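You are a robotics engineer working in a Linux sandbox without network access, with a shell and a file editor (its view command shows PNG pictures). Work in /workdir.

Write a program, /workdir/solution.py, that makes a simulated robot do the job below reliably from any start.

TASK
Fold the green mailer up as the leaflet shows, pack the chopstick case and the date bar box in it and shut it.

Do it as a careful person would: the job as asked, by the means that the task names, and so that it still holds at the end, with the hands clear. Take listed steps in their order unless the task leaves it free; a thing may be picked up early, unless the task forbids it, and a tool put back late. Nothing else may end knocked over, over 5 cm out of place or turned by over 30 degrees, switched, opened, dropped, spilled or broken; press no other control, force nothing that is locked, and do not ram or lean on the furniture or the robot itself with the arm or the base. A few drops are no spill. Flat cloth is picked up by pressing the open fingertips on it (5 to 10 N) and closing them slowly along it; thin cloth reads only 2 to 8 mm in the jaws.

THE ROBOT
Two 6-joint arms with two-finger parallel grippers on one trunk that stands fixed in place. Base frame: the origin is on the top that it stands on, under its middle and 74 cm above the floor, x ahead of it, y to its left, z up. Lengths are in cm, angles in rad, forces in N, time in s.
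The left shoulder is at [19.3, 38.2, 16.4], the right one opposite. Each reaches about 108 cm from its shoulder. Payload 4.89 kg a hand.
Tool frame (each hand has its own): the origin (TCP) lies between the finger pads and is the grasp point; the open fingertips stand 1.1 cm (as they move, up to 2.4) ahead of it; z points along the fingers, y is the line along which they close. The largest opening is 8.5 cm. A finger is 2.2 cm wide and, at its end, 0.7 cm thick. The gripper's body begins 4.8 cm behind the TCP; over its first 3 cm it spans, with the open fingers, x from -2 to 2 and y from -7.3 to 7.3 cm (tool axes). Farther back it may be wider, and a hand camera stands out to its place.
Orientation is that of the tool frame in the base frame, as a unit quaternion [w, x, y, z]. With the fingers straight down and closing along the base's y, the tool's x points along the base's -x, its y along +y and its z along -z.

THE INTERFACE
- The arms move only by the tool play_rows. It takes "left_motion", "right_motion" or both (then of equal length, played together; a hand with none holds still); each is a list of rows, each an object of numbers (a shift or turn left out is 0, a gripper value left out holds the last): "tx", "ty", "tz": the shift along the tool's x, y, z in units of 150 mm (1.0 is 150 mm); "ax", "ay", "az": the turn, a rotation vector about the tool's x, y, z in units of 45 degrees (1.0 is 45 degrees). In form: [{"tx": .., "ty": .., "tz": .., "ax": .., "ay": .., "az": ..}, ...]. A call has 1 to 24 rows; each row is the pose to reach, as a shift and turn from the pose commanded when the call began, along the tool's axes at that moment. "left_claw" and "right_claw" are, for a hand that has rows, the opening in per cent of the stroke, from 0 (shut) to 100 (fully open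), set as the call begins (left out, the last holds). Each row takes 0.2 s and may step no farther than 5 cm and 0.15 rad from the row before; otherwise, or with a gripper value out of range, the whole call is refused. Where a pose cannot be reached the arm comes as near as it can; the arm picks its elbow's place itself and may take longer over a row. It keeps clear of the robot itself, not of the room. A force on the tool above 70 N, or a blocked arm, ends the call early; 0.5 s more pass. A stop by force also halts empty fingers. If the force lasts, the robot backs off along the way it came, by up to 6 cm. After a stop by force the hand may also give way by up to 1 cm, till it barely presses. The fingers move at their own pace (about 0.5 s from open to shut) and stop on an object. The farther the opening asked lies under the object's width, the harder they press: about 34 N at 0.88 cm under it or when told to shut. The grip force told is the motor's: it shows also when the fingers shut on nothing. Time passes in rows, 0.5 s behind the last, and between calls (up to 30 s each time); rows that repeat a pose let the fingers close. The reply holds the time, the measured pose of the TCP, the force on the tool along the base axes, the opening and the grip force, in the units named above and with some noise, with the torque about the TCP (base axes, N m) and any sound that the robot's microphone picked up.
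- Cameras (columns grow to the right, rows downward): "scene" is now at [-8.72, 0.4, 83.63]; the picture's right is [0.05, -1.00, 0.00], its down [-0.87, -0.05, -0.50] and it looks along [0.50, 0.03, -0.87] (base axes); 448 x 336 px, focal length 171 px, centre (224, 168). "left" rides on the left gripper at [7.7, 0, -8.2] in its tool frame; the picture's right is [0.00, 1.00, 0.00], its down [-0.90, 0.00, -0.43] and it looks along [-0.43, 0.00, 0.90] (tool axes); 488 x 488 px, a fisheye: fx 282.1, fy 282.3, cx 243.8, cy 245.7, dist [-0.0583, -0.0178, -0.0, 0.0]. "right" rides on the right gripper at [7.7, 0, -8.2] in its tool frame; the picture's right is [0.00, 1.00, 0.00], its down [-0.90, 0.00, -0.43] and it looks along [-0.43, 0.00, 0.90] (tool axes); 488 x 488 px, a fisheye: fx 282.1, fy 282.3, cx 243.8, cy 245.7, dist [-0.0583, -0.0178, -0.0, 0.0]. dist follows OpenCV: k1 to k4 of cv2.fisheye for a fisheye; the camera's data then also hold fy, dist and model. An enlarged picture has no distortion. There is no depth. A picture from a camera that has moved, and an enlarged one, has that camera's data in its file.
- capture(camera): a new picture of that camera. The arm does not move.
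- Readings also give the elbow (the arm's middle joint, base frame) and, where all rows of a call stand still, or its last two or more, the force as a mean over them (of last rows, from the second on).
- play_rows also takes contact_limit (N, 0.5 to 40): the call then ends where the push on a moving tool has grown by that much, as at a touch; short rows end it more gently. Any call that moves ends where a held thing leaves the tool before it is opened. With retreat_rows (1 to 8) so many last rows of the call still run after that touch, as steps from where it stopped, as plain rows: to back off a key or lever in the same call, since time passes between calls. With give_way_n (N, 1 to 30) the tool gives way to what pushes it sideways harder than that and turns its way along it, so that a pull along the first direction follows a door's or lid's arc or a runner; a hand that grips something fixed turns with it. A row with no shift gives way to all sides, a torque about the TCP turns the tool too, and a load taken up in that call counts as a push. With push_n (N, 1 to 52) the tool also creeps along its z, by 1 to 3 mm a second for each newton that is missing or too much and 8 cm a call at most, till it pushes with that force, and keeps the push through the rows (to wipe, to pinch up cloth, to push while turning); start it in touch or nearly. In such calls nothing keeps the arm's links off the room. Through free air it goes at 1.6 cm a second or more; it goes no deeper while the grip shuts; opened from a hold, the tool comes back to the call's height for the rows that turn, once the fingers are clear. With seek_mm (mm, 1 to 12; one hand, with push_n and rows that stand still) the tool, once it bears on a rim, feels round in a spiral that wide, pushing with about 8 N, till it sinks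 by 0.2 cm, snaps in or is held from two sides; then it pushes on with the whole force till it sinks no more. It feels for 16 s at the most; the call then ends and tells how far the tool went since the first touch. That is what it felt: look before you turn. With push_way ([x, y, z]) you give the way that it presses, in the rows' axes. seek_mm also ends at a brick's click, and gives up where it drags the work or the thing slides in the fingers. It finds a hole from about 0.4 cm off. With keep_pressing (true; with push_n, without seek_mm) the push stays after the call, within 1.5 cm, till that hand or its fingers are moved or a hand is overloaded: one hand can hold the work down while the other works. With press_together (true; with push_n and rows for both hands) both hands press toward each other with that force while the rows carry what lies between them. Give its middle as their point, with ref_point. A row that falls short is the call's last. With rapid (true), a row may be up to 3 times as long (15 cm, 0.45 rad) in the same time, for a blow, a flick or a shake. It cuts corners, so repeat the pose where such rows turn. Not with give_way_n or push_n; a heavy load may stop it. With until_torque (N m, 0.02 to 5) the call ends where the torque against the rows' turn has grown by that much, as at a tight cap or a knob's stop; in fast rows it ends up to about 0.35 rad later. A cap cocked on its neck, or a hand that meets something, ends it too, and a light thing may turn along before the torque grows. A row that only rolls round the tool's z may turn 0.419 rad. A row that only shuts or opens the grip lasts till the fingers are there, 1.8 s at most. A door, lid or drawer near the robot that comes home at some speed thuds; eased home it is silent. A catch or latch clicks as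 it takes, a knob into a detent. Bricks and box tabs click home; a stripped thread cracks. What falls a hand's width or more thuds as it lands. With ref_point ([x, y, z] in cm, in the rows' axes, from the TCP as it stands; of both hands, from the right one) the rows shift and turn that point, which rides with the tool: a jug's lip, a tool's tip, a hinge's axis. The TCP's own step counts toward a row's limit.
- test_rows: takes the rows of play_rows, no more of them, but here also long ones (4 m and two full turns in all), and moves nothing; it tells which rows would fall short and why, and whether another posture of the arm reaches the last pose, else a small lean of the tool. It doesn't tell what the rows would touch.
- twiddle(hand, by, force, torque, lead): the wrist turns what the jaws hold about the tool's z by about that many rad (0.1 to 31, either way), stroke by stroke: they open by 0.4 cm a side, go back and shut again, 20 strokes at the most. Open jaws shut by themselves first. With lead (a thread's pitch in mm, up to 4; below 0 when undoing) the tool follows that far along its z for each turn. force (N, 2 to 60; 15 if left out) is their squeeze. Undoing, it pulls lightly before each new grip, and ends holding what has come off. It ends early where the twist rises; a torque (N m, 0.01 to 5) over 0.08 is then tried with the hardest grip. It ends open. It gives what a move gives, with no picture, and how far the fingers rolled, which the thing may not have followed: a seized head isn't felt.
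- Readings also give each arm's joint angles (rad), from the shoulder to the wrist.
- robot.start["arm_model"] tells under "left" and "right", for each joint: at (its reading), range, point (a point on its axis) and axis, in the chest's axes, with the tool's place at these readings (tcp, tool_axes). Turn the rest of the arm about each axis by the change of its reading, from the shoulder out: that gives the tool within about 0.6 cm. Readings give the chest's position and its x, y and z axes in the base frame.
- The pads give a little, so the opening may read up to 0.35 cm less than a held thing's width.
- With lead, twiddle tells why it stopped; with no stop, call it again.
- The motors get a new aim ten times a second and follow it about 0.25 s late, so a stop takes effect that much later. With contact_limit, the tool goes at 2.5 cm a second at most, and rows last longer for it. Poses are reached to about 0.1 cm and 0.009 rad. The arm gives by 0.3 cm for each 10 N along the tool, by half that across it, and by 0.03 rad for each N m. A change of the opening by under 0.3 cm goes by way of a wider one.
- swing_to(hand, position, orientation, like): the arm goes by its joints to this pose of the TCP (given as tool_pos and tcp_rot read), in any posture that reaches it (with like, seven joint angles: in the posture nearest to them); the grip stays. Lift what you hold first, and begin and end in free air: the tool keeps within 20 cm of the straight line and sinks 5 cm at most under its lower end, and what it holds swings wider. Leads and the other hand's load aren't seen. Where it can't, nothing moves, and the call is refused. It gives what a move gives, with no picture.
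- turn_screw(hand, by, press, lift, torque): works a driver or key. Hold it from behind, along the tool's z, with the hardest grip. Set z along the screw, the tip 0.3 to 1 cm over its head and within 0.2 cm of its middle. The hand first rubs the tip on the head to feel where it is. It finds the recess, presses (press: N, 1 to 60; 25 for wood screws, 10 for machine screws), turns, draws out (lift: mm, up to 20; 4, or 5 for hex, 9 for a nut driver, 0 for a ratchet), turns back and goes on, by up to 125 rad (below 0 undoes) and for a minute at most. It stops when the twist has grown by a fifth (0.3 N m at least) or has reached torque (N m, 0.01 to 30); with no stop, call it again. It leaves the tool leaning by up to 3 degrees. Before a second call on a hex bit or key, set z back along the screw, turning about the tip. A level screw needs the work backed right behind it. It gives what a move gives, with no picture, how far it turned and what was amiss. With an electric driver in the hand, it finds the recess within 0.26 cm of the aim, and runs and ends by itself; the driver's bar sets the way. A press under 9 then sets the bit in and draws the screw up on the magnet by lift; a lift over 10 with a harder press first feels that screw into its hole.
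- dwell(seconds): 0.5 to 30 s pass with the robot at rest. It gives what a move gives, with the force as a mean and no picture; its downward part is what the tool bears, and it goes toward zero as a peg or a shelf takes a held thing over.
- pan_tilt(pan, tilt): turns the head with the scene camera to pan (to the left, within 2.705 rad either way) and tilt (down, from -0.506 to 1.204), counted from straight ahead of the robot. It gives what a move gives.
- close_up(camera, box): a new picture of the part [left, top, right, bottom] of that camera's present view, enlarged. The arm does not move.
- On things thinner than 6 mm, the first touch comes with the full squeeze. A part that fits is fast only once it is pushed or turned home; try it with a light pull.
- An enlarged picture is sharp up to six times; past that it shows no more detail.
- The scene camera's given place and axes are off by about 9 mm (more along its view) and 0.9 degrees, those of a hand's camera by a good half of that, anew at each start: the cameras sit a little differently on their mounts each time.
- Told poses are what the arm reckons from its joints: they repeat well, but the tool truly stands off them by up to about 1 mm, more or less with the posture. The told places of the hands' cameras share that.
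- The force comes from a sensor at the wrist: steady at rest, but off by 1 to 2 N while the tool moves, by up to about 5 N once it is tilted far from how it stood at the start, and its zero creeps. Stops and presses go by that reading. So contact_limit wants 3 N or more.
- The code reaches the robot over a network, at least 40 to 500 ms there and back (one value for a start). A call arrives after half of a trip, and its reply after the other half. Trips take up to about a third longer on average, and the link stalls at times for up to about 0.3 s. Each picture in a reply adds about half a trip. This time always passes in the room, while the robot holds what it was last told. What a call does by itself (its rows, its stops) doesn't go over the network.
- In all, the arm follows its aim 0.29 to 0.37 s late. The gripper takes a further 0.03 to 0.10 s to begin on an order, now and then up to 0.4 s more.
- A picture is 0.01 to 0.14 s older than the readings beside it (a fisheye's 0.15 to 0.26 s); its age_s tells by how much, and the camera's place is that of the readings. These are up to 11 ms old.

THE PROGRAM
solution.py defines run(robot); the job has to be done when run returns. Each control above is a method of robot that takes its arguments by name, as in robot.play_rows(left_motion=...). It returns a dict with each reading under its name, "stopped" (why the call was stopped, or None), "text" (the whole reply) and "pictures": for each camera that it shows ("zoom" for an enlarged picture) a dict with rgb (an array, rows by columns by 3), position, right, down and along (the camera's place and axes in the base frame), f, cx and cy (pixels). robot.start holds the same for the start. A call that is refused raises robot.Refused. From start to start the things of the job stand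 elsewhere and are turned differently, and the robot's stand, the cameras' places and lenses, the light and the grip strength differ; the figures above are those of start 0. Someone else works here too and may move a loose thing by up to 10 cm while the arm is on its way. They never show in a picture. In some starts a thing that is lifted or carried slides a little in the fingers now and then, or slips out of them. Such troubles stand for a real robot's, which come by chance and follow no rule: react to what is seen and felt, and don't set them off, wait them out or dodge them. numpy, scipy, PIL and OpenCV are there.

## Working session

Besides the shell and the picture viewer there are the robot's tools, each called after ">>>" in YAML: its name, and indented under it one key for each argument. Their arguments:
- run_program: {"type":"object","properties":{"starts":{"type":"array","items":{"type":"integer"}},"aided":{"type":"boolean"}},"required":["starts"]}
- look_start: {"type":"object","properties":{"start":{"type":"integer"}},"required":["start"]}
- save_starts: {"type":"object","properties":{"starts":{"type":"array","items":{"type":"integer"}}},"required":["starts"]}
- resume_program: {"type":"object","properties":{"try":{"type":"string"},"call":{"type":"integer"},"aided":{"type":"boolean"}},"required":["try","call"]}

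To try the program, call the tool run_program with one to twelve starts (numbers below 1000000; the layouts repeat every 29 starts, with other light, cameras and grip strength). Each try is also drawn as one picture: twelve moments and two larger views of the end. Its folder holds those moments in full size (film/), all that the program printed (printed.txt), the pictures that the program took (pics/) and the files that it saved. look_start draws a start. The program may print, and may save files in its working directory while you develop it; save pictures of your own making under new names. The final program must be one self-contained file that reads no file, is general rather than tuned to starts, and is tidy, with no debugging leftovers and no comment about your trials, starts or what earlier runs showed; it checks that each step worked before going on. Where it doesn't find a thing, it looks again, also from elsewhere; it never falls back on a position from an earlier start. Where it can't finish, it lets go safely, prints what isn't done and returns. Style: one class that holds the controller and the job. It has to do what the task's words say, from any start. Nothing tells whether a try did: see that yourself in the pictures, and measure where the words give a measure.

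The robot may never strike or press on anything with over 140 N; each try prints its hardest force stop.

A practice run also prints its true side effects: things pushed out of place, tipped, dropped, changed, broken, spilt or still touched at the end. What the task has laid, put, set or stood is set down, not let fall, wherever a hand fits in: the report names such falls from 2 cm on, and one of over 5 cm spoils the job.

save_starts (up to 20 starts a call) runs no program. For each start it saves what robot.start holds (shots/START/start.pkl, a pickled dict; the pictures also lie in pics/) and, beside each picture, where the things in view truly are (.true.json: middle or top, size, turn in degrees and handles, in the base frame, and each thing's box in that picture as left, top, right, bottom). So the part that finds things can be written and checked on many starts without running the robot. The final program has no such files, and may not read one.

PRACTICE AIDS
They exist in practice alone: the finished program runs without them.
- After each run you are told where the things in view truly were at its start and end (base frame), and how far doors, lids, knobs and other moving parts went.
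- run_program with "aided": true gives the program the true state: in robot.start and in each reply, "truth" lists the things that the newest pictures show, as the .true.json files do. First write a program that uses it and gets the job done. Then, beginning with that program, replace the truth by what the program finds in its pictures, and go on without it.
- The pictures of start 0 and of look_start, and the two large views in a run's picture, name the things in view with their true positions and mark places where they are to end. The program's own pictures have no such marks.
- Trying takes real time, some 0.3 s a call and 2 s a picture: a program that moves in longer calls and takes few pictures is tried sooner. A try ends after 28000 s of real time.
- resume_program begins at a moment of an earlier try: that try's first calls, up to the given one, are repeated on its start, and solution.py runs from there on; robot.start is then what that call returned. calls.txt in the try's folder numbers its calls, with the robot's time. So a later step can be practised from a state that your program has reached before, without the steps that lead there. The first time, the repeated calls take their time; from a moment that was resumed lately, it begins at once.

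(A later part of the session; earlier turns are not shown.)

>>> run_program:
  starts: [2001,2002,2003,2004,2005,2006,2007,2009,2010,2011,2012,2013]

```text
start 2001: the program ran to its end; ended at 751 s after 411 calls; force stops 0; side effects: none; picture: runs/060_start2001/film.png
truly, at the start (base frame, cm): green mailer middle [25.3, 2.1, 0.2], turned 79.0 degrees; chopstick case middle [20.5, -36.6, 1.0], turned 145.0 degrees; green mailer inside top [24.9, 2.2, 0.3], turned 79.0 degrees; date bar box middle [19.1, 33.5, 1.0], turned 45.0 degrees
truly, at the end (base frame, cm): green mailer right wall top middle [32.4, 10.3, 6.8], turned to 91.3 degrees (shut 90.0, open 0.0); green mailer left wall top middle [30.7, -9.7, 6.8], turned to 91.1 degrees (shut 90.0, open 0.0); green mailer right outer wall middle [32.4, 10.6, 3.5], turned to 89.6 degrees (shut 90.0, open 0.0); green mailer right lid wing middle [32.2, 9.6, 4.1], turned to 88.1 degrees (shut 90.0, open 0.0); green mailer right inner wall middle [32.3, 10.0, 3.5], turned to 89.1 degrees (shut 90.0, open 0.0); green mailer left outer wall middle [30.7, -10.0, 3.5], turned to 89.6 degrees (shut 90.0, open 0.0); green mailer left lid wing middle [30.6, -8.9, 4.1], turned to 88.1 degrees (shut 90.0, open 0.0); green mailer left inner wall middle [30.7, -9.3, 3.5], turned to 89.3 degrees (shut 90.0, open 0.0); green mailer lid middle [31.4, 0.3, 6.6], turned to 91.9 degrees (shut 90.0, open 0.0); green mailer front wall middle [38.0, -0.2, 3.5], turned to 87.9 degrees (shut 90.0, open 0.0); green mailer tuck flap middle [37.6, -0.2, 3.4], turned to 87.6 degrees (shut 90.0, open 0.0); green mailer back wall middle [25.2, 0.9, 3.5], turned to 90.2 degrees (shut 90.0, open 0.0)
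truly, parts that move: green mailer right inner wall turns from 90 (shut) to 0 (open) degrees: 0 at the start, 0 to 154.2 on the way, 89.1 at the end; green mailer right wall top turns from 90 (shut) to 0 (open) degrees: 0 at the start, 0 to 96.8 on the way, 91.3 at the end; green mailer right front ear turns from 90 (shut) to 0 (open) degrees: -0 at the start, -12.4 to 159.4 on the way, 89.5 at the end; green mailer left front ear turns from 90 (shut) to 0 (open) degrees: -0 at the start, -12.4 to 159.3 on the way, 89.5 at the end; green mailer right outer wall turns from 90 (shut) to 0 (open) degrees: 0 at the start, 0 to 90.4 on the way, 89.6 at the end; green mailer left inner wall turns from 90 (shut) to 0 (open) degrees: 0 at the start, 0 to 154.2 on the way, 89.3 at the end; green mailer left wall top turns from 90 (shut) to 0 (open) degrees: 0 at the start, 0 to 96.8 on the way, 91.1 at the end; green mailer left outer wall turns from 90 (shut) to 0 (open) degrees: 0 at the start, -0.1 to 90.5 on the way, 89.6 at the end

start 2002: the program ran to its end; ended at 729 s after 410 calls; force stops 0; side effects: none; picture: runs/060_start2002/film.png
truly, at the start (base frame, cm): green mailer middle [22.7, -14.8, 0.2], turned 110.0 degrees; chopstick case middle [30.6, -46.6, 1.0], turned 152.0 degrees; green mailer inside top [22.3, -14.9, 0.3], turned 110.0 degrees; date bar box middle [5.6, 18.8, 1.0], turned 151.0 degrees; green mailer front wall middle [31.8, -11.5, 0.2], turned to 0.0 degrees (shut 90.0, open 0.0); green mailer left front ear middle [36.1, -23.6, 0.2], turned to -0.0 degrees (shut 90.0, open 0.0); green mailer right front ear middle [27.4, 0.6, 0.2], turned to -0.0 degrees (shut 90.0, open 0.0); green mailer left outer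 wall middle [27.4, -27.7, 0.2], turned to 0.0 degrees (shut 90.0, open 0.0); green mailer left wall top middle [28.6, -31.1, 0.2], turned to 0.0 degrees (shut 90.0, open 0.0); green mailer right outer wall middle [18.0, -1.9, 0.2], turned to 0.0 degrees (shut 90.0, open 0.0); green mailer left inner wall middle [29.8, -34.5, 0.2], turned to 0.0 degrees (shut 90.0, open 0.0)
truly, at the end (base frame, cm): green mailer right wall top middle [31.1, 10.2, 6.8], turned to 91.6 degrees (shut 90.0, open 0.0); green mailer left wall top middle [29.7, -9.8, 6.8], turned to 91.4 degrees (shut 90.0, open 0.0); green mailer right outer wall middle [31.2, 10.5, 3.5], turned to 89.6 degrees (shut 90.0, open 0.0); green mailer right lid wing middle [30.9, 9.5, 4.1], turned to 88.1 degrees (shut 90.0, open 0.0); green mailer right inner wall middle [31.1, 9.9, 3.5], turned to 88.8 degrees (shut 90.0, open 0.0); green mailer left outer wall middle [29.7, -10.1, 3.5], turned to 89.6 degrees (shut 90.0, open 0.0); green mailer left lid wing middle [29.6, -9.0, 4.1], turned to 88.1 degrees (shut 90.0, open 0.0); green mailer left inner wall middle [29.8, -9.4, 3.5], turned to 89.0 degrees (shut 90.0, open 0.0); green mailer lid middle [30.3, 0.2, 6.6], turned to 92.4 degrees (shut 90.0, open 0.0); green mailer front wall middle [37.0, -0.2, 3.5], turned to 87.6 degrees (shut 90.0, open 0.0); green mailer tuck flap middle [36.5, -0.2, 3.4], turned to 87.1 degrees (shut 90.0, open 0.0); green mailer back wall middle [24.0, 0.7, 3.5], turned to 89.7 degrees (shut 90.0, open 0.0)
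truly, parts that move: green mailer front wall turns from 90 (shut) to 0 (open) degrees: 0 at the start, 0 to 139.4 on the way, 87.6 at the end; green mailer left front ear turns from 90 (shut) to 0 (open) degrees: -0 at the start, -9.2 to 159.7 on the way, 89.5 at the end; green mailer right front ear turns from 90 (shut) to 0 (open) degrees: -0 at the start, -9.2 to 158.5 on the way, 89.5 at the end; green mailer left outer wall turns from 90 (shut) to 0 (open) degrees: 0 at the start, -0.1 to 90.4 on the way, 89.6 at the end; green mailer left wall top turns from 90 (shut) to 0 (open) degrees: 0 at the start, 0 to 97 on the way, 91.4 at the end; green mailer right outer wall turns from 90 (shut) to 0 (open) degrees: 0 at the start, -0.1 to 90.5 on the way, 89.6 at the end; green mailer left inner wall turns from 90 (shut) to 0 (open) degrees: 0 at the start, 0 to 154.2 on the way, 89 at the end; green mailer left back ear turns from 90 (shut) to 0 (open) degrees: 0 at the start, 0 to 150 on the way, 89.6 at the end
Starting a step again: the chopstick case is not in the jaws

start 2003: the program ran to its end; ended at 717 s after 403 calls; force stops 0; side effects: none; picture: runs/060_start2003/film.png
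truly, at the start (base frame, cm): green mailer middle [24.6, -4.5, 0.2], turned 110.0 degrees; chopstick case middle [22.0, -38.6, 1.0], turned -6.0 degrees; green mailer inside top [24.2, -4.6, 0.3], turned 110.0 degrees; date bar box middle [8.9, 26.8, 1.0], turned 23.0 degrees
truly, at the end (base frame, cm): green mailer right wall top middle [33.0, 10.2, 6.8], turned to 91.2 degrees (shut 90.0, open 0.0); green mailer left wall top middle [31.7, -9.8, 6.8], turned to 91.5 degrees (shut 90.0, open 0.0); green mailer right outer wall middle [33.0, 10.5, 3.5], turned to 89.6 degrees (shut 90.0, open 0.0); green mailer right lid wing middle [32.9, 9.4, 4.1], turned to 88.1 degrees (shut 90.0, open 0.0); green mailer right inner wall middle [33.0, 9.9, 3.5], turned to 89.2 degrees (shut 90.0, open 0.0); green mailer left outer wall middle [31.6, -10.2, 3.5], turned to 89.6 degrees (shut 90.0, open 0.0); green mailer left lid wing middle [31.6, -9.1, 4.1], turned to 88.1 degrees (shut 90.0, open 0.0); green mailer left inner wall middle [31.7, -9.5, 3.5], turned to 88.9 degrees (shut 90.0, open 0.0); green mailer lid middle [32.3, 0.2, 6.6], turned to 91.5 degrees (shut 90.0, open 0.0); green mailer front wall middle [38.8, -0.3, 3.5], turned to 88.3 degrees (shut 90.0, open 0.0); green mailer tuck flap middle [38.4, -0.2, 3.4], turned to 88.1 degrees (shut 90.0, open 0.0); green mailer back wall middle [26.0, 0.6, 3.5], turned to 90.6 degrees (shut 90.0, open 0.0)
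truly, parts that move: green mailer left inner wall turns from 90 (shut) to 0 (open) degrees: 0 at the start, 0 to 154.2 on the way, 88.9 at the end; green mailer left wall top turns from 90 (shut) to 0 (open) degrees: 0 at the start, -0.1 to 97 on the way, 91.5 at the end; green mailer left front ear turns from 90 (shut) to 0 (open) degrees: -0 at the start, -10.7 to 159.5 on the way, 89.6 at the end; green mailer left outer wall turns from 90 (shut) to 0 (open) degrees: 0 at the start, -0.1 to 90.4 on the way, 89.6 at the end; green mailer right front ear turns from 90 (shut) to 0 (open) degrees: -0 at the start, -10.7 to 160.3 on the way, 89.5 at the end; green mailer left back ear turns from 90 (shut) to 0 (open) degrees: 0 at the start, 0 to 149.5 on the way, 89.6 at the end; green mailer right inner wall turns from 90 (shut) to 0 (open) degrees: 0 at the start, 0 to 154.2 on the way, 89.2 at the end; green mailer right wall top turns from 90 (shut) to 0 (open) degrees: 0 at the start, -0.1 to 96.8 on the way, 91.2 at the end

start 2004: the program ran to its end; ended at 875 s after 450 calls; force stops 0; side effects: none; picture: runs/060_start2004/film.png
truly, at the start (base frame, cm): green mailer middle [18.8, -2.7, 0.2], turned 117.0 degrees; chopstick case middle [22.5, -37.9, 1.0], turned 79.0 degrees; green mailer inside top [18.4, -2.9, 0.3], turned 117.0 degrees; date bar box middle [15.7, 28.4, 1.0], turned -5.0 degrees; green mailer front wall middle [27.5, 1.6, 0.2], turned to 0.0 degrees (shut 90.0, open 0.0); green mailer left front ear middle [33.1, -9.9, 0.2], turned to -0.0 degrees (shut 90.0, open 0.0)
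truly, at the end (base frame, cm): green mailer right wall top middle [30.8, 10.1, 6.8], turned to 91.2 degrees (shut 90.0, open 0.0); green mailer left wall top middle [29.5, -9.9, 6.8], turned to 91.3 degrees (shut 90.0, open 0.0); green mailer right outer wall middle [30.8, 10.4, 3.5], turned to 89.6 degrees (shut 90.0, open 0.0); green mailer right lid wing middle [30.6, 9.4, 4.1], turned to 88.1 degrees (shut 90.0, open 0.0); green mailer right inner wall middle [30.8, 9.8, 3.5], turned to 89.2 degrees (shut 90.0, open 0.0); green mailer left outer wall middle [29.5, -10.2, 3.5], turned to 89.6 degrees (shut 90.0, open 0.0); green mailer left lid wing middle [29.5, -9.2, 4.1], turned to 88.1 degrees (shut 90.0, open 0.0); green mailer left inner wall middle [29.6, -9.6, 3.5], turned to 89.1 degrees (shut 90.0, open 0.0); green mailer lid middle [30.1, 0.1, 6.6], turned to 91.6 degrees (shut 90.0, open 0.0); green mailer front wall middle [36.6, -0.3, 3.5], turned to 89.4 degrees (shut 90.0, open 0.0); green mailer tuck flap middle [36.3, -0.3, 3.4], turned to 88.0 degrees (shut 90.0, open 0.0); green mailer back wall middle [23.8, 0.5, 3.5], turned to 90.5 degrees (shut 90.0, open 0.0)
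truly, parts that move: green mailer front wall turns from 90 (shut) to 0 (open) degrees: 0 at the start, 0 to 140.6 on the way, 89.4 at the end; green mailer left front ear turns from 90 (shut) to 0 (open) degrees: -0 at the start, -11.7 to 159.8 on the way, 89.6 at the end; green mailer left inner wall turns from 90 (shut) to 0 (open) degrees: 0 at the start, 0 to 154.2 on the way, 89.1 at the end; green mailer left wall top turns from 90 (shut) to 0 (open) degrees: 0 at the start, -0.2 to 97 on the way, 91.3 at the end; green mailer left outer wall turns from 90 (shut) to 0 (open) degrees: 0 at the start, -0.1 to 90.4 on the way, 89.6 at the end; green mailer right front ear turns from 90 (shut) to 0 (open) degrees: -0 at the start, -11.7 to 159.6 on the way, 89.6 at the end; green mailer left back ear turns from 90 (shut) to 0 (open) degrees: 0 at the start, 0 to 149.9 on the way, 89.6 at the end; green mailer right wall top turns from 90 (shut) to 0 (open) degrees: 0 at the start, -0.1 to 96.9 on the way, 91.2 at the end

start 2005: the program ran to its end; ended at 752 s after 405 calls; force stops 0; side effects: none; picture: runs/060_start2005/film.png
truly, at the start (base frame, cm): green mailer middle [25.6, 5.9, 0.2], turned 100.0 degrees; chopstick case middle [24.5, -31.5, 1.0], turned 32.0 degrees; green mailer inside top [25.2, 5.8, 0.3], turned 100.0 degrees; date bar box middle [26.3, 36.0, 1.0], turned 27.0 degrees; green mailer left front ear middle [37.2, -5.2, 0.2], turned to -0.0 degrees (shut 90.0, open 0.0); green mailer left inner wall middle [29.1, -14.9, 0.2], turned to 0.0 degrees (shut 90.0, open 0.0); green mailer left wall top middle [28.5, -11.3, 0.2], turned to 0.0 degrees (shut 90.0, open 0.0); green mailer left outer wall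 middle [27.9, -7.6, 0.2], turned to 0.0 degrees (shut 90.0, open 0.0); green mailer right front ear middle [32.9, 20.2, 0.2], turned to -0.0 degrees (shut 90.0, open 0.0); green mailer front wall middle [35.2, 7.5, 0.2], turned to 0.0 degrees (shut 90.0, open 0.0); green mailer right inner wall middle [22.1, 26.6, 0.2], turned to 0.0 degrees (shut 90.0, open 0.0); green mailer right wall top middle [22.7, 23.0, 0.2], turned to 0.0 degrees (shut 90.0, open 0.0)
truly, at the end (base frame, cm): green mailer right wall top middle [32.1, 10.0, 6.8], turned to 91.2 degrees (shut 90.0, open 0.0); green mailer left wall top middle [30.9, -10.0, 6.8], turned to 91.3 degrees (shut 90.0, open 0.0); green mailer right outer wall middle [32.1, 10.3, 3.5], turned to 89.6 degrees (shut 90.0, open 0.0); green mailer right lid wing middle [31.9, 9.3, 4.1], turned to 88.1 degrees (shut 90.0, open 0.0); green mailer right inner wall middle [32.0, 9.7, 3.5], turned to 89.2 degrees (shut 90.0, open 0.0); green mailer left outer wall middle [30.9, -10.3, 3.5], turned to 89.6 degrees (shut 90.0, open 0.0); green mailer left lid wing middle [30.8, -9.2, 4.1], turned to 88.1 degrees (shut 90.0, open 0.0); green mailer left inner wall middle [30.9, -9.7, 3.5], turned to 89.1 degrees (shut 90.0, open 0.0); green mailer lid middle [31.3, 0.0, 6.6], turned to 91.9 degrees (shut 90.0, open 0.0); green mailer front wall middle [37.9, -0.4, 3.5], turned to 89.1 degrees (shut 90.0, open 0.0); green mailer tuck flap middle [37.6, -0.3, 3.4], turned to 87.6 degrees (shut 90.0, open 0.0); green mailer back wall middle [25.1, 0.4, 3.5], turned to 90.2 degrees (shut 90.0, open 0.0)
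truly, parts that move: green mailer left front ear turns from 90 (shut) to 0 (open) degrees: -0 at the start, -11.8 to 158.6 on the way, 89.6 at the end; green mailer left inner wall turns from 90 (shut) to 0 (open) degrees: 0 at the start, 0 to 154.2 on the way, 89.1 at the end; green mailer left wall top turns from 90 (shut) to 0 (open) degrees: 0 at the start, -0.1 to 97 on the way, 91.3 at the end; green mailer left outer wall turns from 90 (shut) to 0 (open) degrees: 0 at the start, -0.1 to 90.5 on the way, 89.6 at the end; green mailer right front ear turns from 90 (shut) to 0 (open) degrees: -0 at the start, -11.8 to 160.2 on the way, 89.6 at the end; green mailer front wall turns from 90 (shut) to 0 (open) degrees: 0 at the start, 0 to 140.6 on the way, 89.1 at the end; green mailer right inner wall turns from 90 (shut) to 0 (open) degrees: 0 at the start, -0.1 to 154.2 on the way, 89.2 at the end; green mailer right wall top turns from 90 (shut) to 0 (open) degrees: 0 at the start, -0.1 to 97 on the way, 91.2 at the end

start 2006: the program ran to its end; ended at 861 s after 432 calls; force stops 0; side effects: none; picture: runs/060_start2006/film.png
truly, at the start (base frame, cm): green mailer middle [26.3, -10.4, 0.2], turned 99.0 degrees; chopstick case middle [20.2, -43.5, 1.0], turned -30.0 degrees; green mailer inside top [26.0, -10.5, 0.3], turned 99.0 degrees; date bar box middle [16.0, 25.9, 1.0], turned 117.0 degrees; green mailer front wall middle [36.0, -8.9, 0.2], turned to 0.0 degrees (shut 90.0, open 0.0); green mailer right front ear middle [33.9, 3.8, 0.2], turned to -0.0 degrees (shut 90.0, open 0.0); green mailer left front ear middle [37.8, -21.6, 0.2], turned to -0.0 degrees (shut 90.0, open 0.0); green mailer left inner wall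 middle [29.6, -31.2, 0.2], turned to 0.0 degrees (shut 90.0, open 0.0)
truly, at the end (base frame, cm): green mailer right wall top middle [32.6, 10.0, 6.9], turned to 90.8 degrees (shut 90.0, open 0.0); green mailer left wall top middle [31.7, -10.0, 6.8], turned to 91.1 degrees (shut 90.0, open 0.0); green mailer right outer wall middle [32.6, 10.4, 3.5], turned to 89.6 degrees (shut 90.0, open 0.0); green mailer right lid wing middle [32.3, 9.3, 4.1], turned to 88.1 degrees (shut 90.0, open 0.0); green mailer right inner wall middle [32.5, 9.7, 3.5], turned to 89.6 degrees (shut 90.0, open 0.0); green mailer left outer wall middle [31.7, -10.3, 3.5], turned to 89.6 degrees (shut 90.0, open 0.0); green mailer left lid wing middle [31.6, -9.2, 4.1], turned to 88.1 degrees (shut 90.0, open 0.0); green mailer left inner wall middle [31.7, -9.7, 3.5], turned to 89.3 degrees (shut 90.0, open 0.0); green mailer lid middle [32.0, 0.0, 6.6], turned to 92.3 degrees (shut 90.0, open 0.0); green mailer front wall middle [38.6, -0.3, 3.5], turned to 88.3 degrees (shut 90.0, open 0.0); green mailer tuck flap middle [38.2, -0.2, 3.4], turned to 87.2 degrees (shut 90.0, open 0.0); green mailer back wall middle [25.7, 0.3, 3.5], turned to 89.8 degrees (shut 90.0, open 0.0)
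truly, parts that move: green mailer front wall turns from 90 (shut) to 0 (open) degrees: 0 at the start, 0 to 139.9 on the way, 88.3 at the end; green mailer right front ear turns from 90 (shut) to 0 (open) degrees: -0 at the start, -10.3 to 159.5 on the way, 89.9 at the end; green mailer left front ear turns from 90 (shut) to 0 (open) degrees: -0 at the start, -10.3 to 158.9 on the way, 89.5 at the end; green mailer left inner wall turns from 90 (shut) to 0 (open) degrees: 0 at the start, 0 to 154.2 on the way, 89.3 at the end; green mailer left wall top turns from 90 (shut) to 0 (open) degrees: 0 at the start, -0.1 to 96.7 on the way, 91.1 at the end; green mailer left outer wall turns from 90 (shut) to 0 (open) degrees: 0 at the start, -0.1 to 90.5 on the way, 89.6 at the end; green mailer left back ear turns from 90 (shut) to 0 (open) degrees: 0 at the start, 0 to 151.1 on the way, 89.6 at the end; green mailer right inner wall turns from 90 (shut) to 0 (open) degrees: 0 at the start, 0 to 154.2 on the way, 89.6 at the end

start 2007: the program ran to its end; ended at 821 s after 393 calls; force stops 0; side effects: none; picture: runs/060_start2007/film.png
truly, at the start (base frame, cm): green mailer middle [23.7, -9.4, 0.2], turned 70.0 degrees; chopstick case middle [23.4, -43.8, 1.0], turned 23.0 degrees; green mailer inside top [23.3, -9.3, 0.3], turned 70.0 degrees; date bar box middle [17.4, 27.6, 1.0], turned -34.0 degrees; green mailer right front ear middle [37.1, -0.5, 0.2], turned to -0.0 degrees (shut 90.0, open 0.0); green mailer right inner wall middle [30.8, 10.4, 0.2], turned to 0.0 degrees (shut 90.0, open 0.0); green mailer right wall top middle [29.6, 7.0, 0.2], turned to 0.0 degrees (shut 90.0, open 0.0); green mailer right outer wall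 middle [28.3, 3.5, 0.2], turned to 0.0 degrees (shut 90.0, open 0.0); green mailer front wall middle [32.8, -12.7, 0.2], turned to 0.0 degrees (shut 90.0, open 0.0)
truly, at the end (base frame, cm): green mailer right wall top middle [31.5, 10.4, 6.8], turned to 91.5 degrees (shut 90.0, open 0.0); green mailer left wall top middle [30.3, -9.6, 6.8], turned to 91.3 degrees (shut 90.0, open 0.0); green mailer right front ear middle [35.3, 10.1, 3.6], turned to 89.5 degrees (shut 90.0, open 0.0); green mailer right outer wall middle [31.5, 10.7, 3.5], turned to 89.6 degrees (shut 90.0, open 0.0); green mailer right lid wing middle [31.4, 9.6, 4.1], turned to 88.1 degrees (shut 90.0, open 0.0); green mailer right inner wall middle [31.5, 10.0, 3.5], turned to 88.9 degrees (shut 90.0, open 0.0); green mailer left outer wall middle [30.3, -10.0, 3.5], turned to 89.6 degrees (shut 90.0, open 0.0); green mailer left lid wing middle [30.3, -8.9, 4.1], turned to 88.1 degrees (shut 90.0, open 0.0); green mailer left inner wall middle [30.3, -9.3, 3.5], turned to 89.0 degrees (shut 90.0, open 0.0); green mailer lid middle [30.8, 0.4, 6.6], turned to 91.4 degrees (shut 90.0, open 0.0); green mailer front wall middle [37.5, 0.0, 3.5], turned to 86.2 degrees (shut 90.0, open 0.0); green mailer tuck flap middle [37.0, 0.0, 3.4], turned to 88.1 degrees (shut 90.0, open 0.0); green mailer back wall middle [24.6, 0.8, 3.5], turned to 90.7 degrees (shut 90.0, open 0.0)
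truly, parts that move: green mailer right front ear turns from 90 (shut) to 0 (open) degrees: -0 at the start, -11.3 to 159.3 on the way, 89.5 at the end; green mailer right inner wall turns from 90 (shut) to 0 (open) degrees: 0 at the start, 0 to 154.2 on the way, 88.9 at the end; green mailer right wall top turns from 90 (shut) to 0 (open) degrees: 0 at the start, -0.1 to 96.8 on the way, 91.5 at the end; green mailer right outer wall turns from 90 (shut) to 0 (open) degrees: 0 at the start, 0 to 90.5 on the way, 89.6 at the end; green mailer front wall turns from 90 (shut) to 0 (open) degrees: 0 at the start, 0 to 140.4 on the way, 86.2 at the end; green mailer left front ear turns from 90 (shut) to 0 (open) degrees: -0 at the start, -11.3 to 158.7 on the way, 89.5 at the end; green mailer left outer wall turns from 90 (shut) to 0 (open) degrees: 0 at the start, 0 to 90.5 on the way, 89.6 at the end; green mailer left wall top turns from 90 (shut) to 0 (open) degrees: 0 at the start, 0 to 96.8 on the way, 91.3 at the end

start 2009: the program ran to its end; ended at 810 s after 438 calls; force stops 0; side effects: none; picture: runs/060_start2009/film.png
truly, at the start (base frame, cm): green mailer middle [26.5, -7.2, 0.2], turned 83.0 degrees; chopstick case middle [22.7, -41.1, 1.0], turned 131.0 degrees; green mailer inside top [26.1, -7.2, 0.3], turned 83.0 degrees; date bar box middle [19.4, 30.5, 1.0], turned -35.0 degrees; green mailer right front ear middle [37.7, 4.3, 0.2], turned to -0.0 degrees (shut 90.0, open 0.0); green mailer front wall middle [36.2, -8.4, 0.2], turned to 0.0 degrees (shut 90.0, open 0.0); green mailer right outer wall middle [28.3, 6.4, 0.2], turned to 0.0 degrees (shut 90.0, open 0.0); green mailer right wall top middle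 [28.7, 10.0, 0.2], turned to 0.0 degrees (shut 90.0, open 0.0); green mailer right inner wall middle [29.2, 13.6, 0.2], turned to 0.0 degrees (shut 90.0, open 0.0)
truly, at the end (base frame, cm): green mailer right wall top middle [33.3, 10.1, 6.9], turned to 89.6 degrees (shut 90.0, open 0.0); green mailer left wall top middle [32.2, -9.9, 6.9], turned to 89.6 degrees (shut 90.0, open 0.0); green mailer right outer wall middle [33.3, 10.4, 3.5], turned to 89.6 degrees (shut 90.0, open 0.0); green mailer right lid wing middle [32.8, 9.4, 4.1], turned to 88.1 degrees (shut 90.0, open 0.0); green mailer right inner wall middle [33.3, 9.7, 3.6], turned to 90.8 degrees (shut 90.0, open 0.0); green mailer left outer wall middle [32.2, -10.3, 3.5], turned to 89.6 degrees (shut 90.0, open 0.0); green mailer left lid wing middle [31.8, -9.2, 4.1], turned to 88.1 degrees (shut 90.0, open 0.0); green mailer left inner wall middle [32.2, -9.6, 3.6], turned to 90.8 degrees (shut 90.0, open 0.0); green mailer lid middle [32.3, 0.1, 6.6], turned to 94.4 degrees (shut 90.0, open 0.0); green mailer front wall middle [39.1, -0.3, 3.5], turned to 90.3 degrees (shut 90.0, open 0.0); green mailer tuck flap middle [38.7, -0.3, 3.4], turned to 84.9 degrees (shut 90.0, open 0.0); green mailer back wall middle [26.2, 0.4, 3.5], turned to 87.7 degrees (shut 90.0, open 0.0)
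truly, parts that move: green mailer right front ear turns from 90 (shut) to 0 (open) degrees: -0 at the start, -10.9 to 158.9 on the way, 89.5 at the end; green mailer front wall turns from 90 (shut) to 0 (open) degrees: 0 at the start, 0 to 140.2 on the way, 90.3 at the end; green mailer right outer wall turns from 90 (shut) to 0 (open) degrees: 0 at the start, -0.1 to 90.4 on the way, 89.6 at the end; green mailer right wall top turns from 90 (shut) to 0 (open) degrees: 0 at the start, -0.1 to 94.5 on the way, 89.6 at the end; green mailer right inner wall turns from 90 (shut) to 0 (open) degrees: 0 at the start, 0 to 154.2 on the way, 90.8 at the end; green mailer left front ear turns from 90 (shut) to 0 (open) degrees: -0 at the start, -10.9 to 159.6 on the way, 89.5 at the end; green mailer left inner wall turns from 90 (shut) to 0 (open) degrees: 0 at the start, 0 to 154.2 on the way, 90.8 at the end; green mailer left wall top turns from 90 (shut) to 0 (open) degrees: 0 at the start, -0.1 to 94.5 on the way, 89.6 at the end
Starting a step again: the date bar box has slipped out of the jaws
Starting a step again: the front wall is not in the jaws

start 2010: the program ran to its end; ended at 212 s after 144 calls; force stops 0; side effects: none; picture: runs/060_start2010/film.png
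truly, at the start (base frame, cm): green mailer middle [24.8, 11.2, 0.2], turned 94.0 degrees; chopstick case middle [8.2, -22.8, 1.0], turned -163.0 degrees; green mailer inside top [24.5, 11.2, 0.3], turned 94.0 degrees; date bar box middle [26.0, 46.2, 1.0], turned 144.0 degrees; green mailer front wall middle [34.5, 11.9, 0.2], turned to 0.0 degrees (shut 90.0, open 0.0); green mailer left front ear middle [35.4, -0.9, 0.2], turned to -0.0 degrees (shut 90.0, open 0.0); green mailer left outer wall middle [25.9, -2.5, 0.2], turned to 0.0 degrees (shut 90.0, open 0.0); green mailer left wall top middle [26.2, -6.1, 0.2], turned to 0.0 degrees (shut 90.0, open 0.0); green mailer right front ear middle [33.5, 24.7, 0.2], turned to -0.0 degrees (shut 90.0, open 0.0); green mailer left inner wall middle [26.4, -9.8, 0.2], turned to 0.0 degrees (shut 90.0, open 0.0); green mailer left back ear middle [16.2, -2.4, 0.2], turned to 0.0 degrees (shut 90.0, open 0.0); green mailer back wall middle [15.1, 10.5, 0.2], turned to -0.0 degrees (shut 90.0, open 0.0); green mailer right outer wall middle [23.8, 24.9, 0.2], turned to 0.0 degrees (shut 90.0, open 0.0); green mailer right wall top middle [23.5, 28.5, 0.2], turned to 0.0 degrees (shut 90.0, open 0.0); green mailer right back ear middle [14.3, 23.3, 0.2], turned to 0.0 degrees (shut 90.0, open 0.0); green mailer right inner wall middle [23.3, 32.1, 0.2], turned to 0.0 degrees (shut 90.0, open 0.0)
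truly, at the end (base frame, cm): green mailer middle [24.8, 11.2, 0.2], turned 94.0 degrees; chopstick case middle [0.4, -24.1, 1.0], turned -120.0 degrees; green mailer inside top [24.5, 11.2, 0.3], turned 94.0 degrees; date bar box middle [26.0, 46.2, 1.0], turned 144.0 degrees; green mailer right front ear middle [33.5, 24.7, 0.2], turned to -0.0 degrees (shut 90.0, open 0.0); green mailer front wall middle [34.5, 11.9, 0.2], turned to 0.0 degrees (shut 90.0, open 0.0); green mailer right outer wall middle [23.8, 24.9, 0.2], turned to 0.0 degrees (shut 90.0, open 0.0); green mailer right wall top middle [23.5, 28.5, 0.2], turned to 0.0 degrees (shut 90.0, open 0.0); green mailer left inner wall middle [26.4, -9.8, 0.2], turned to 0.0 degrees (shut 90.0, open 0.0); green mailer right inner wall middle [23.3, 32.1, 0.2], turned to 0.0 degrees (shut 90.0, open 0.0); green mailer left wall top middle [26.2, -6.1, 0.2], turned to 0.0 degrees (shut 90.0, open 0.0); green mailer left front ear middle [35.4, -0.9, 0.2], turned to -0.0 degrees (shut 90.0, open 0.0); green mailer left outer wall middle [25.9, -2.5, 0.2], turned to 0.0 degrees (shut 90.0, open 0.0); green mailer right back ear middle [14.3, 23.3, 0.2], turned to 0.0 degrees (shut 90.0, open 0.0); green mailer back wall middle [15.1, 10.5, 0.2], turned to -0.0 degrees (shut 90.0, open 0.0); green mailer left back ear middle [16.2, -2.4, 0.2], turned to 0.0 degrees (shut 90.0, open 0.0)
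truly, parts that move: green mailer front wall turns from 90 (shut) to 0 (open) degrees: 0 at the start, 0 to 0 on the way, 0 at the end; green mailer left front ear turns from 90 (shut) to 0 (open) degrees: -0 at the start, -0 to -0 on the way, -0 at the end; green mailer left outer wall turns from 90 (shut) to 0 (open) degrees: 0 at the start, 0 to 0 on the way, 0 at the end; green mailer left wall top turns from 90 (shut) to 0 (open) degrees: 0 at the start, 0 to 0 on the way, 0 at the end; green mailer right front ear turns from 90 (shut) to 0 (open) degrees: -0 at the start, -0 to -0 on the way, -0 at the end; green mailer left inner wall turns from 90 (shut) to 0 (open) degrees: 0 at the start, 0 to 0 on the way, 0 at the end; green mailer left back ear turns from 90 (shut) to 0 (open) degrees: 0 at the start, 0 to 0 on the way, 0 at the end; green mailer back wall turns from 90 (shut) to 0 (open) degrees: -0 at the start, -0 to -0 on the way, -0 at the end
Starting a step again: a move of the right hand was cut short
Starting a step again: a move of the right hand was cut short
Starting a step again: a move of the right hand was cut short
Starting a step again: a move of the right hand was cut short
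Stopped because a move of the right hand was cut short. Not done: clear the bench; fold up the front and the back wall; fold in two ears; fold in two ears; crease a side wall; roll a side wall over its ears; crease a side wall; roll a side wall over its ears; pack the date bar box; pack the chopstick case; fold the flap; fold in the wings; shut the lid.

start 2011: the program ran to its end; ended at 798 s after 406 calls; force stops 0; side effects: none; picture: runs/060_start2011/film.png
truly, at the start (base frame, cm): green mailer middle [22.9, 7.7, 0.2], turned 82.0 degrees; chopstick case middle [6.3, -20.8, 1.0], turned -78.0 degrees; green mailer inside top [22.5, 7.7, 0.3], turned 82.0 degrees; date bar box middle [24.0, 44.3, 1.0], turned 54.0 degrees; green mailer front wall middle [32.6, 6.3, 0.2], turned to 0.0 degrees (shut 90.0, open 0.0); green mailer left front ear middle [30.6, -6.4, 0.2], turned to -0.0 degrees (shut 90.0, open 0.0); green mailer right front ear middle [34.3, 19.0, 0.2], turned to -0.0 degrees (shut 90.0, open 0.0); green mailer left outer wall middle [21.0, -5.9, 0.2], turned to 0.0 degrees (shut 90.0, open 0.0); green mailer right outer wall middle [24.9, 21.2, 0.2], turned to 0.0 degrees (shut 90.0, open 0.0); green mailer left wall top middle [20.5, -9.5, 0.2], turned to 0.0 degrees (shut 90.0, open 0.0); green mailer right wall top middle [25.4, 24.9, 0.2], turned to 0.0 degrees (shut 90.0, open 0.0); green mailer left inner wall middle [20.0, -13.1, 0.2], turned to 0.0 degrees (shut 90.0, open 0.0); green mailer right inner wall middle [25.9, 28.5, 0.2], turned to 0.0 degrees (shut 90.0, open 0.0); orange lipstick middle [10.0, 122.0, 3.2], turned 90.0 degrees; green mailer back wall middle [13.3, 9.1, 0.2], turned to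 -0.0 degrees (shut 90.0, open 0.0); green mailer left back ear middle [11.6, -3.7, 0.2], turned to 0.0 degrees (shut 90.0, open 0.0)
truly, at the end (base frame, cm): green mailer right wall top middle [31.2, 10.4, 6.9], turned to 90.9 degrees (shut 90.0, open 0.0); green mailer left wall top middle [29.5, -9.6, 6.9], turned to 90.8 degrees (shut 90.0, open 0.0); green mailer left front ear middle [33.2, -9.9, 3.5], turned to 89.5 degrees (shut 90.0, open 0.0); green mailer right outer wall middle [31.3, 10.7, 3.5], turned to 89.6 degrees (shut 90.0, open 0.0); green mailer right lid wing middle [31.0, 9.7, 4.1], turned to 88.1 degrees (shut 90.0, open 0.0); green mailer right inner wall middle [31.2, 10.0, 3.5], turned to 89.5 degrees (shut 90.0, open 0.0); green mailer left outer wall middle [29.4, -9.9, 3.5], turned to 89.6 degrees (shut 90.0, open 0.0); green mailer left lid wing middle [29.3, -8.8, 4.1], turned to 88.1 degrees (shut 90.0, open 0.0); green mailer left inner wall middle [29.5, -9.3, 3.5], turned to 89.6 degrees (shut 90.0, open 0.0); green mailer lid middle [30.1, 0.4, 6.6], turned to 92.7 degrees (shut 90.0, open 0.0); green mailer front wall middle [36.9, -0.2, 3.5], turned to 86.9 degrees (shut 90.0, open 0.0); green mailer tuck flap middle [36.4, -0.1, 3.4], turned to 86.7 degrees (shut 90.0, open 0.0); green mailer back wall middle [23.9, 1.0, 3.5], turned to 89.4 degrees (shut 90.0, open 0.0)
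truly, parts that move: green mailer front wall turns from 90 (shut) to 0 (open) degrees: 0 at the start, 0 to 139.7 on the way, 86.9 at the end; green mailer left front ear turns from 90 (shut) to 0 (open) degrees: -0 at the start, -9.9 to 159.7 on the way, 89.5 at the end; green mailer right front ear turns from 90 (shut) to 0 (open) degrees: -0 at the start, -9.9 to 159 on the way, 89.5 at the end; green mailer left outer wall turns from 90 (shut) to 0 (open) degrees: 0 at the start, -0.1 to 90.4 on the way, 89.6 at the end; green mailer right outer wall turns from 90 (shut) to 0 (open) degrees: 0 at the start, -0.1 to 90.5 on the way, 89.6 at the end; green mailer left wall top turns from 90 (shut) to 0 (open) degrees: 0 at the start, -0.3 to 96.9 on the way, 90.8 at the end; green mailer right wall top turns from 90 (shut) to 0 (open) degrees: 0 at the start, 0 to 97 on the way, 90.9 at the end; green mailer left inner wall turns from 90 (shut) to 0 (open) degrees: 0 at the start, 0 to 154.2 on the way, 89.6 at the end

start 2012: the program ran to its end; ended at 1004 s after 489 calls; force stops 0; side effects: none; picture: runs/060_start2012/film.png
truly, at the start (base frame, cm): green mailer middle [26.2, -7.1, 0.2], turned 113.0 degrees; chopstick case middle [23.6, -37.5, 1.0], turned 166.0 degrees; green mailer inside top [25.9, -7.3, 0.3], turned 113.0 degrees; date bar box middle [19.5, 36.1, 1.0], turned -131.0 degrees; green mailer front wall middle [35.2, -3.2, 0.2], turned to 0.0 degrees (shut 90.0, open 0.0); green mailer right front ear middle [29.9, 8.5, 0.2], turned to -0.0 degrees (shut 90.0, open 0.0); green mailer left front ear middle [40.2, -15.1, 0.2], turned to -0.0 degrees (shut 90.0, open 0.0)
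truly, at the end (base frame, cm): green mailer right wall top middle [35.6, 10.0, 6.9], turned to 90.1 degrees (shut 90.0, open 0.0); green mailer left wall top middle [34.5, -10.0, 6.9], turned to 90.2 degrees (shut 90.0, open 0.0); green mailer right outer wall middle [35.7, 10.3, 3.5], turned to 89.6 degrees (shut 90.0, open 0.0); green mailer right lid wing middle [35.3, 9.3, 4.1], turned to 88.1 degrees (shut 90.0, open 0.0); green mailer right inner wall middle [35.6, 9.7, 3.6], turned to 90.3 degrees (shut 90.0, open 0.0); green mailer left outer wall middle [34.5, -10.3, 3.5], turned to 89.6 degrees (shut 90.0, open 0.0); green mailer left lid wing middle [34.2, -9.2, 4.1], turned to 88.1 degrees (shut 90.0, open 0.0); green mailer left inner wall middle [34.6, -9.7, 3.6], turned to 90.2 degrees (shut 90.0, open 0.0); green mailer lid middle [34.8, 0.0, 6.6], turned to 93.7 degrees (shut 90.0, open 0.0); green mailer front wall middle [41.5, -0.3, 3.5], turned to 89.6 degrees (shut 90.0, open 0.0); green mailer tuck flap middle [41.1, -0.3, 3.4], turned to 85.7 degrees (shut 90.0, open 0.0); green mailer back wall middle [28.6, 0.4, 3.5], turned to 88.4 degrees (shut 90.0, open 0.0)
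truly, parts that move: green mailer front wall turns from 90 (shut) to 0 (open) degrees: 0 at the start, 0 to 139.9 on the way, 89.6 at the end; green mailer right front ear turns from 90 (shut) to 0 (open) degrees: -0 at the start, -10.3 to 158.7 on the way, 89.5 at the end; green mailer left front ear turns from 90 (shut) to 0 (open) degrees: -0 at the start, -10.3 to 159.6 on the way, 89.5 at the end; green mailer left inner wall turns from 90 (shut) to 0 (open) degrees: 0 at the start, 0 to 154.2 on the way, 90.2 at the end; green mailer left wall top turns from 90 (shut) to 0 (open) degrees: 0 at the start, -0.1 to 95.5 on the way, 90.2 at the end; green mailer left outer wall turns from 90 (shut) to 0 (open) degrees: 0 at the start, -0.1 to 90.4 on the way, 89.6 at the end; green mailer left back ear turns from 90 (shut) to 0 (open) degrees: 0 at the start, 0 to 149.9 on the way, 89.6 at the end; green mailer left lid wing turns from 90 (shut) to 0 (open) degrees: 0 at the start, -4.7 to 96.2 on the way, 88.1 at the end
Starting a step again: the front wall is not in the jaws
Starting a step again: the date bar box has slipped out of the jaws
Starting a step again: the date bar box has slipped out of the jaws

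start 2013: the program ran to its end; ended at 725 s after 404 calls; force stops 0; side effects: none; picture: runs/060_start2013/film.png
truly, at the start (base frame, cm): green mailer middle [24.9, 0.6, 0.2], turned 83.0 degrees; chopstick case middle [3.7, -27.5, 1.0], turned 166.0 degrees; green mailer inside top [24.5, 0.7, 0.3], turned 83.0 degrees; date bar box middle [29.0, 41.9, 1.0], turned 20.0 degrees
truly, at the end (base frame, cm): green mailer right wall top middle [31.4, 10.1, 6.9], turned to 89.3 degrees (shut 90.0, open 0.0); green mailer left wall top middle [30.4, -9.9, 6.9], turned to 89.3 degrees (shut 90.0, open 0.0); green mailer right outer wall middle [31.4, 10.5, 3.5], turned to 89.6 degrees (shut 90.0, open 0.0); green mailer right lid wing middle [31.0, 9.4, 4.1], turned to 88.1 degrees (shut 90.0, open 0.0); green mailer right inner wall middle [31.4, 9.8, 3.6], turned to 91.1 degrees (shut 90.0, open 0.0); green mailer left outer wall middle [30.3, -10.2, 3.5], turned to 89.6 degrees (shut 90.0, open 0.0); green mailer left lid wing middle [30.0, -9.1, 4.1], turned to 88.1 degrees (shut 90.0, open 0.0); green mailer left inner wall middle [30.4, -9.6, 3.6], turned to 91.1 degrees (shut 90.0, open 0.0); green mailer lid middle [30.5, 0.1, 6.6], turned to 94.3 degrees (shut 90.0, open 0.0); green mailer front wall middle [37.3, -0.2, 3.5], turned to 89.8 degrees (shut 90.0, open 0.0); green mailer tuck flap middle [36.8, -0.2, 3.4], turned to 85.0 degrees (shut 90.0, open 0.0); green mailer back wall middle [24.4, 0.5, 3.5], turned to 87.8 degrees (shut 90.0, open 0.0)
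truly, parts that move: green mailer right inner wall turns from 90 (shut) to 0 (open) degrees: 0 at the start, 0 to 154.2 on the way, 91.1 at the end; green mailer right front ear turns from 90 (shut) to 0 (open) degrees: -0 at the start, -9.7 to 159.1 on the way, 89.5 at the end; green mailer left front ear turns from 90 (shut) to 0 (open) degrees: -0 at the start, -9.7 to 159 on the way, 89.5 at the end; green mailer right wall top turns from 90 (shut) to 0 (open) degrees: 0 at the start, 0 to 94.7 on the way, 89.3 at the end; green mailer right outer wall turns from 90 (shut) to 0 (open) degrees: 0 at the start, -0.1 to 90.4 on the way, 89.6 at the end; green mailer left inner wall turns from 90 (shut) to 0 (open) degrees: 0 at the start, 0 to 154.2 on the way, 91.1 at the end; green mailer left wall top turns from 90 (shut) to 0 (open) degrees: 0 at the start, -0.3 to 94.7 on the way, 89.3 at the end; green mailer left outer wall turns from 90 (shut) to 0 (open) degrees: 0 at the start, -0.1 to 90.4 on the way, 89.6 at the end
```

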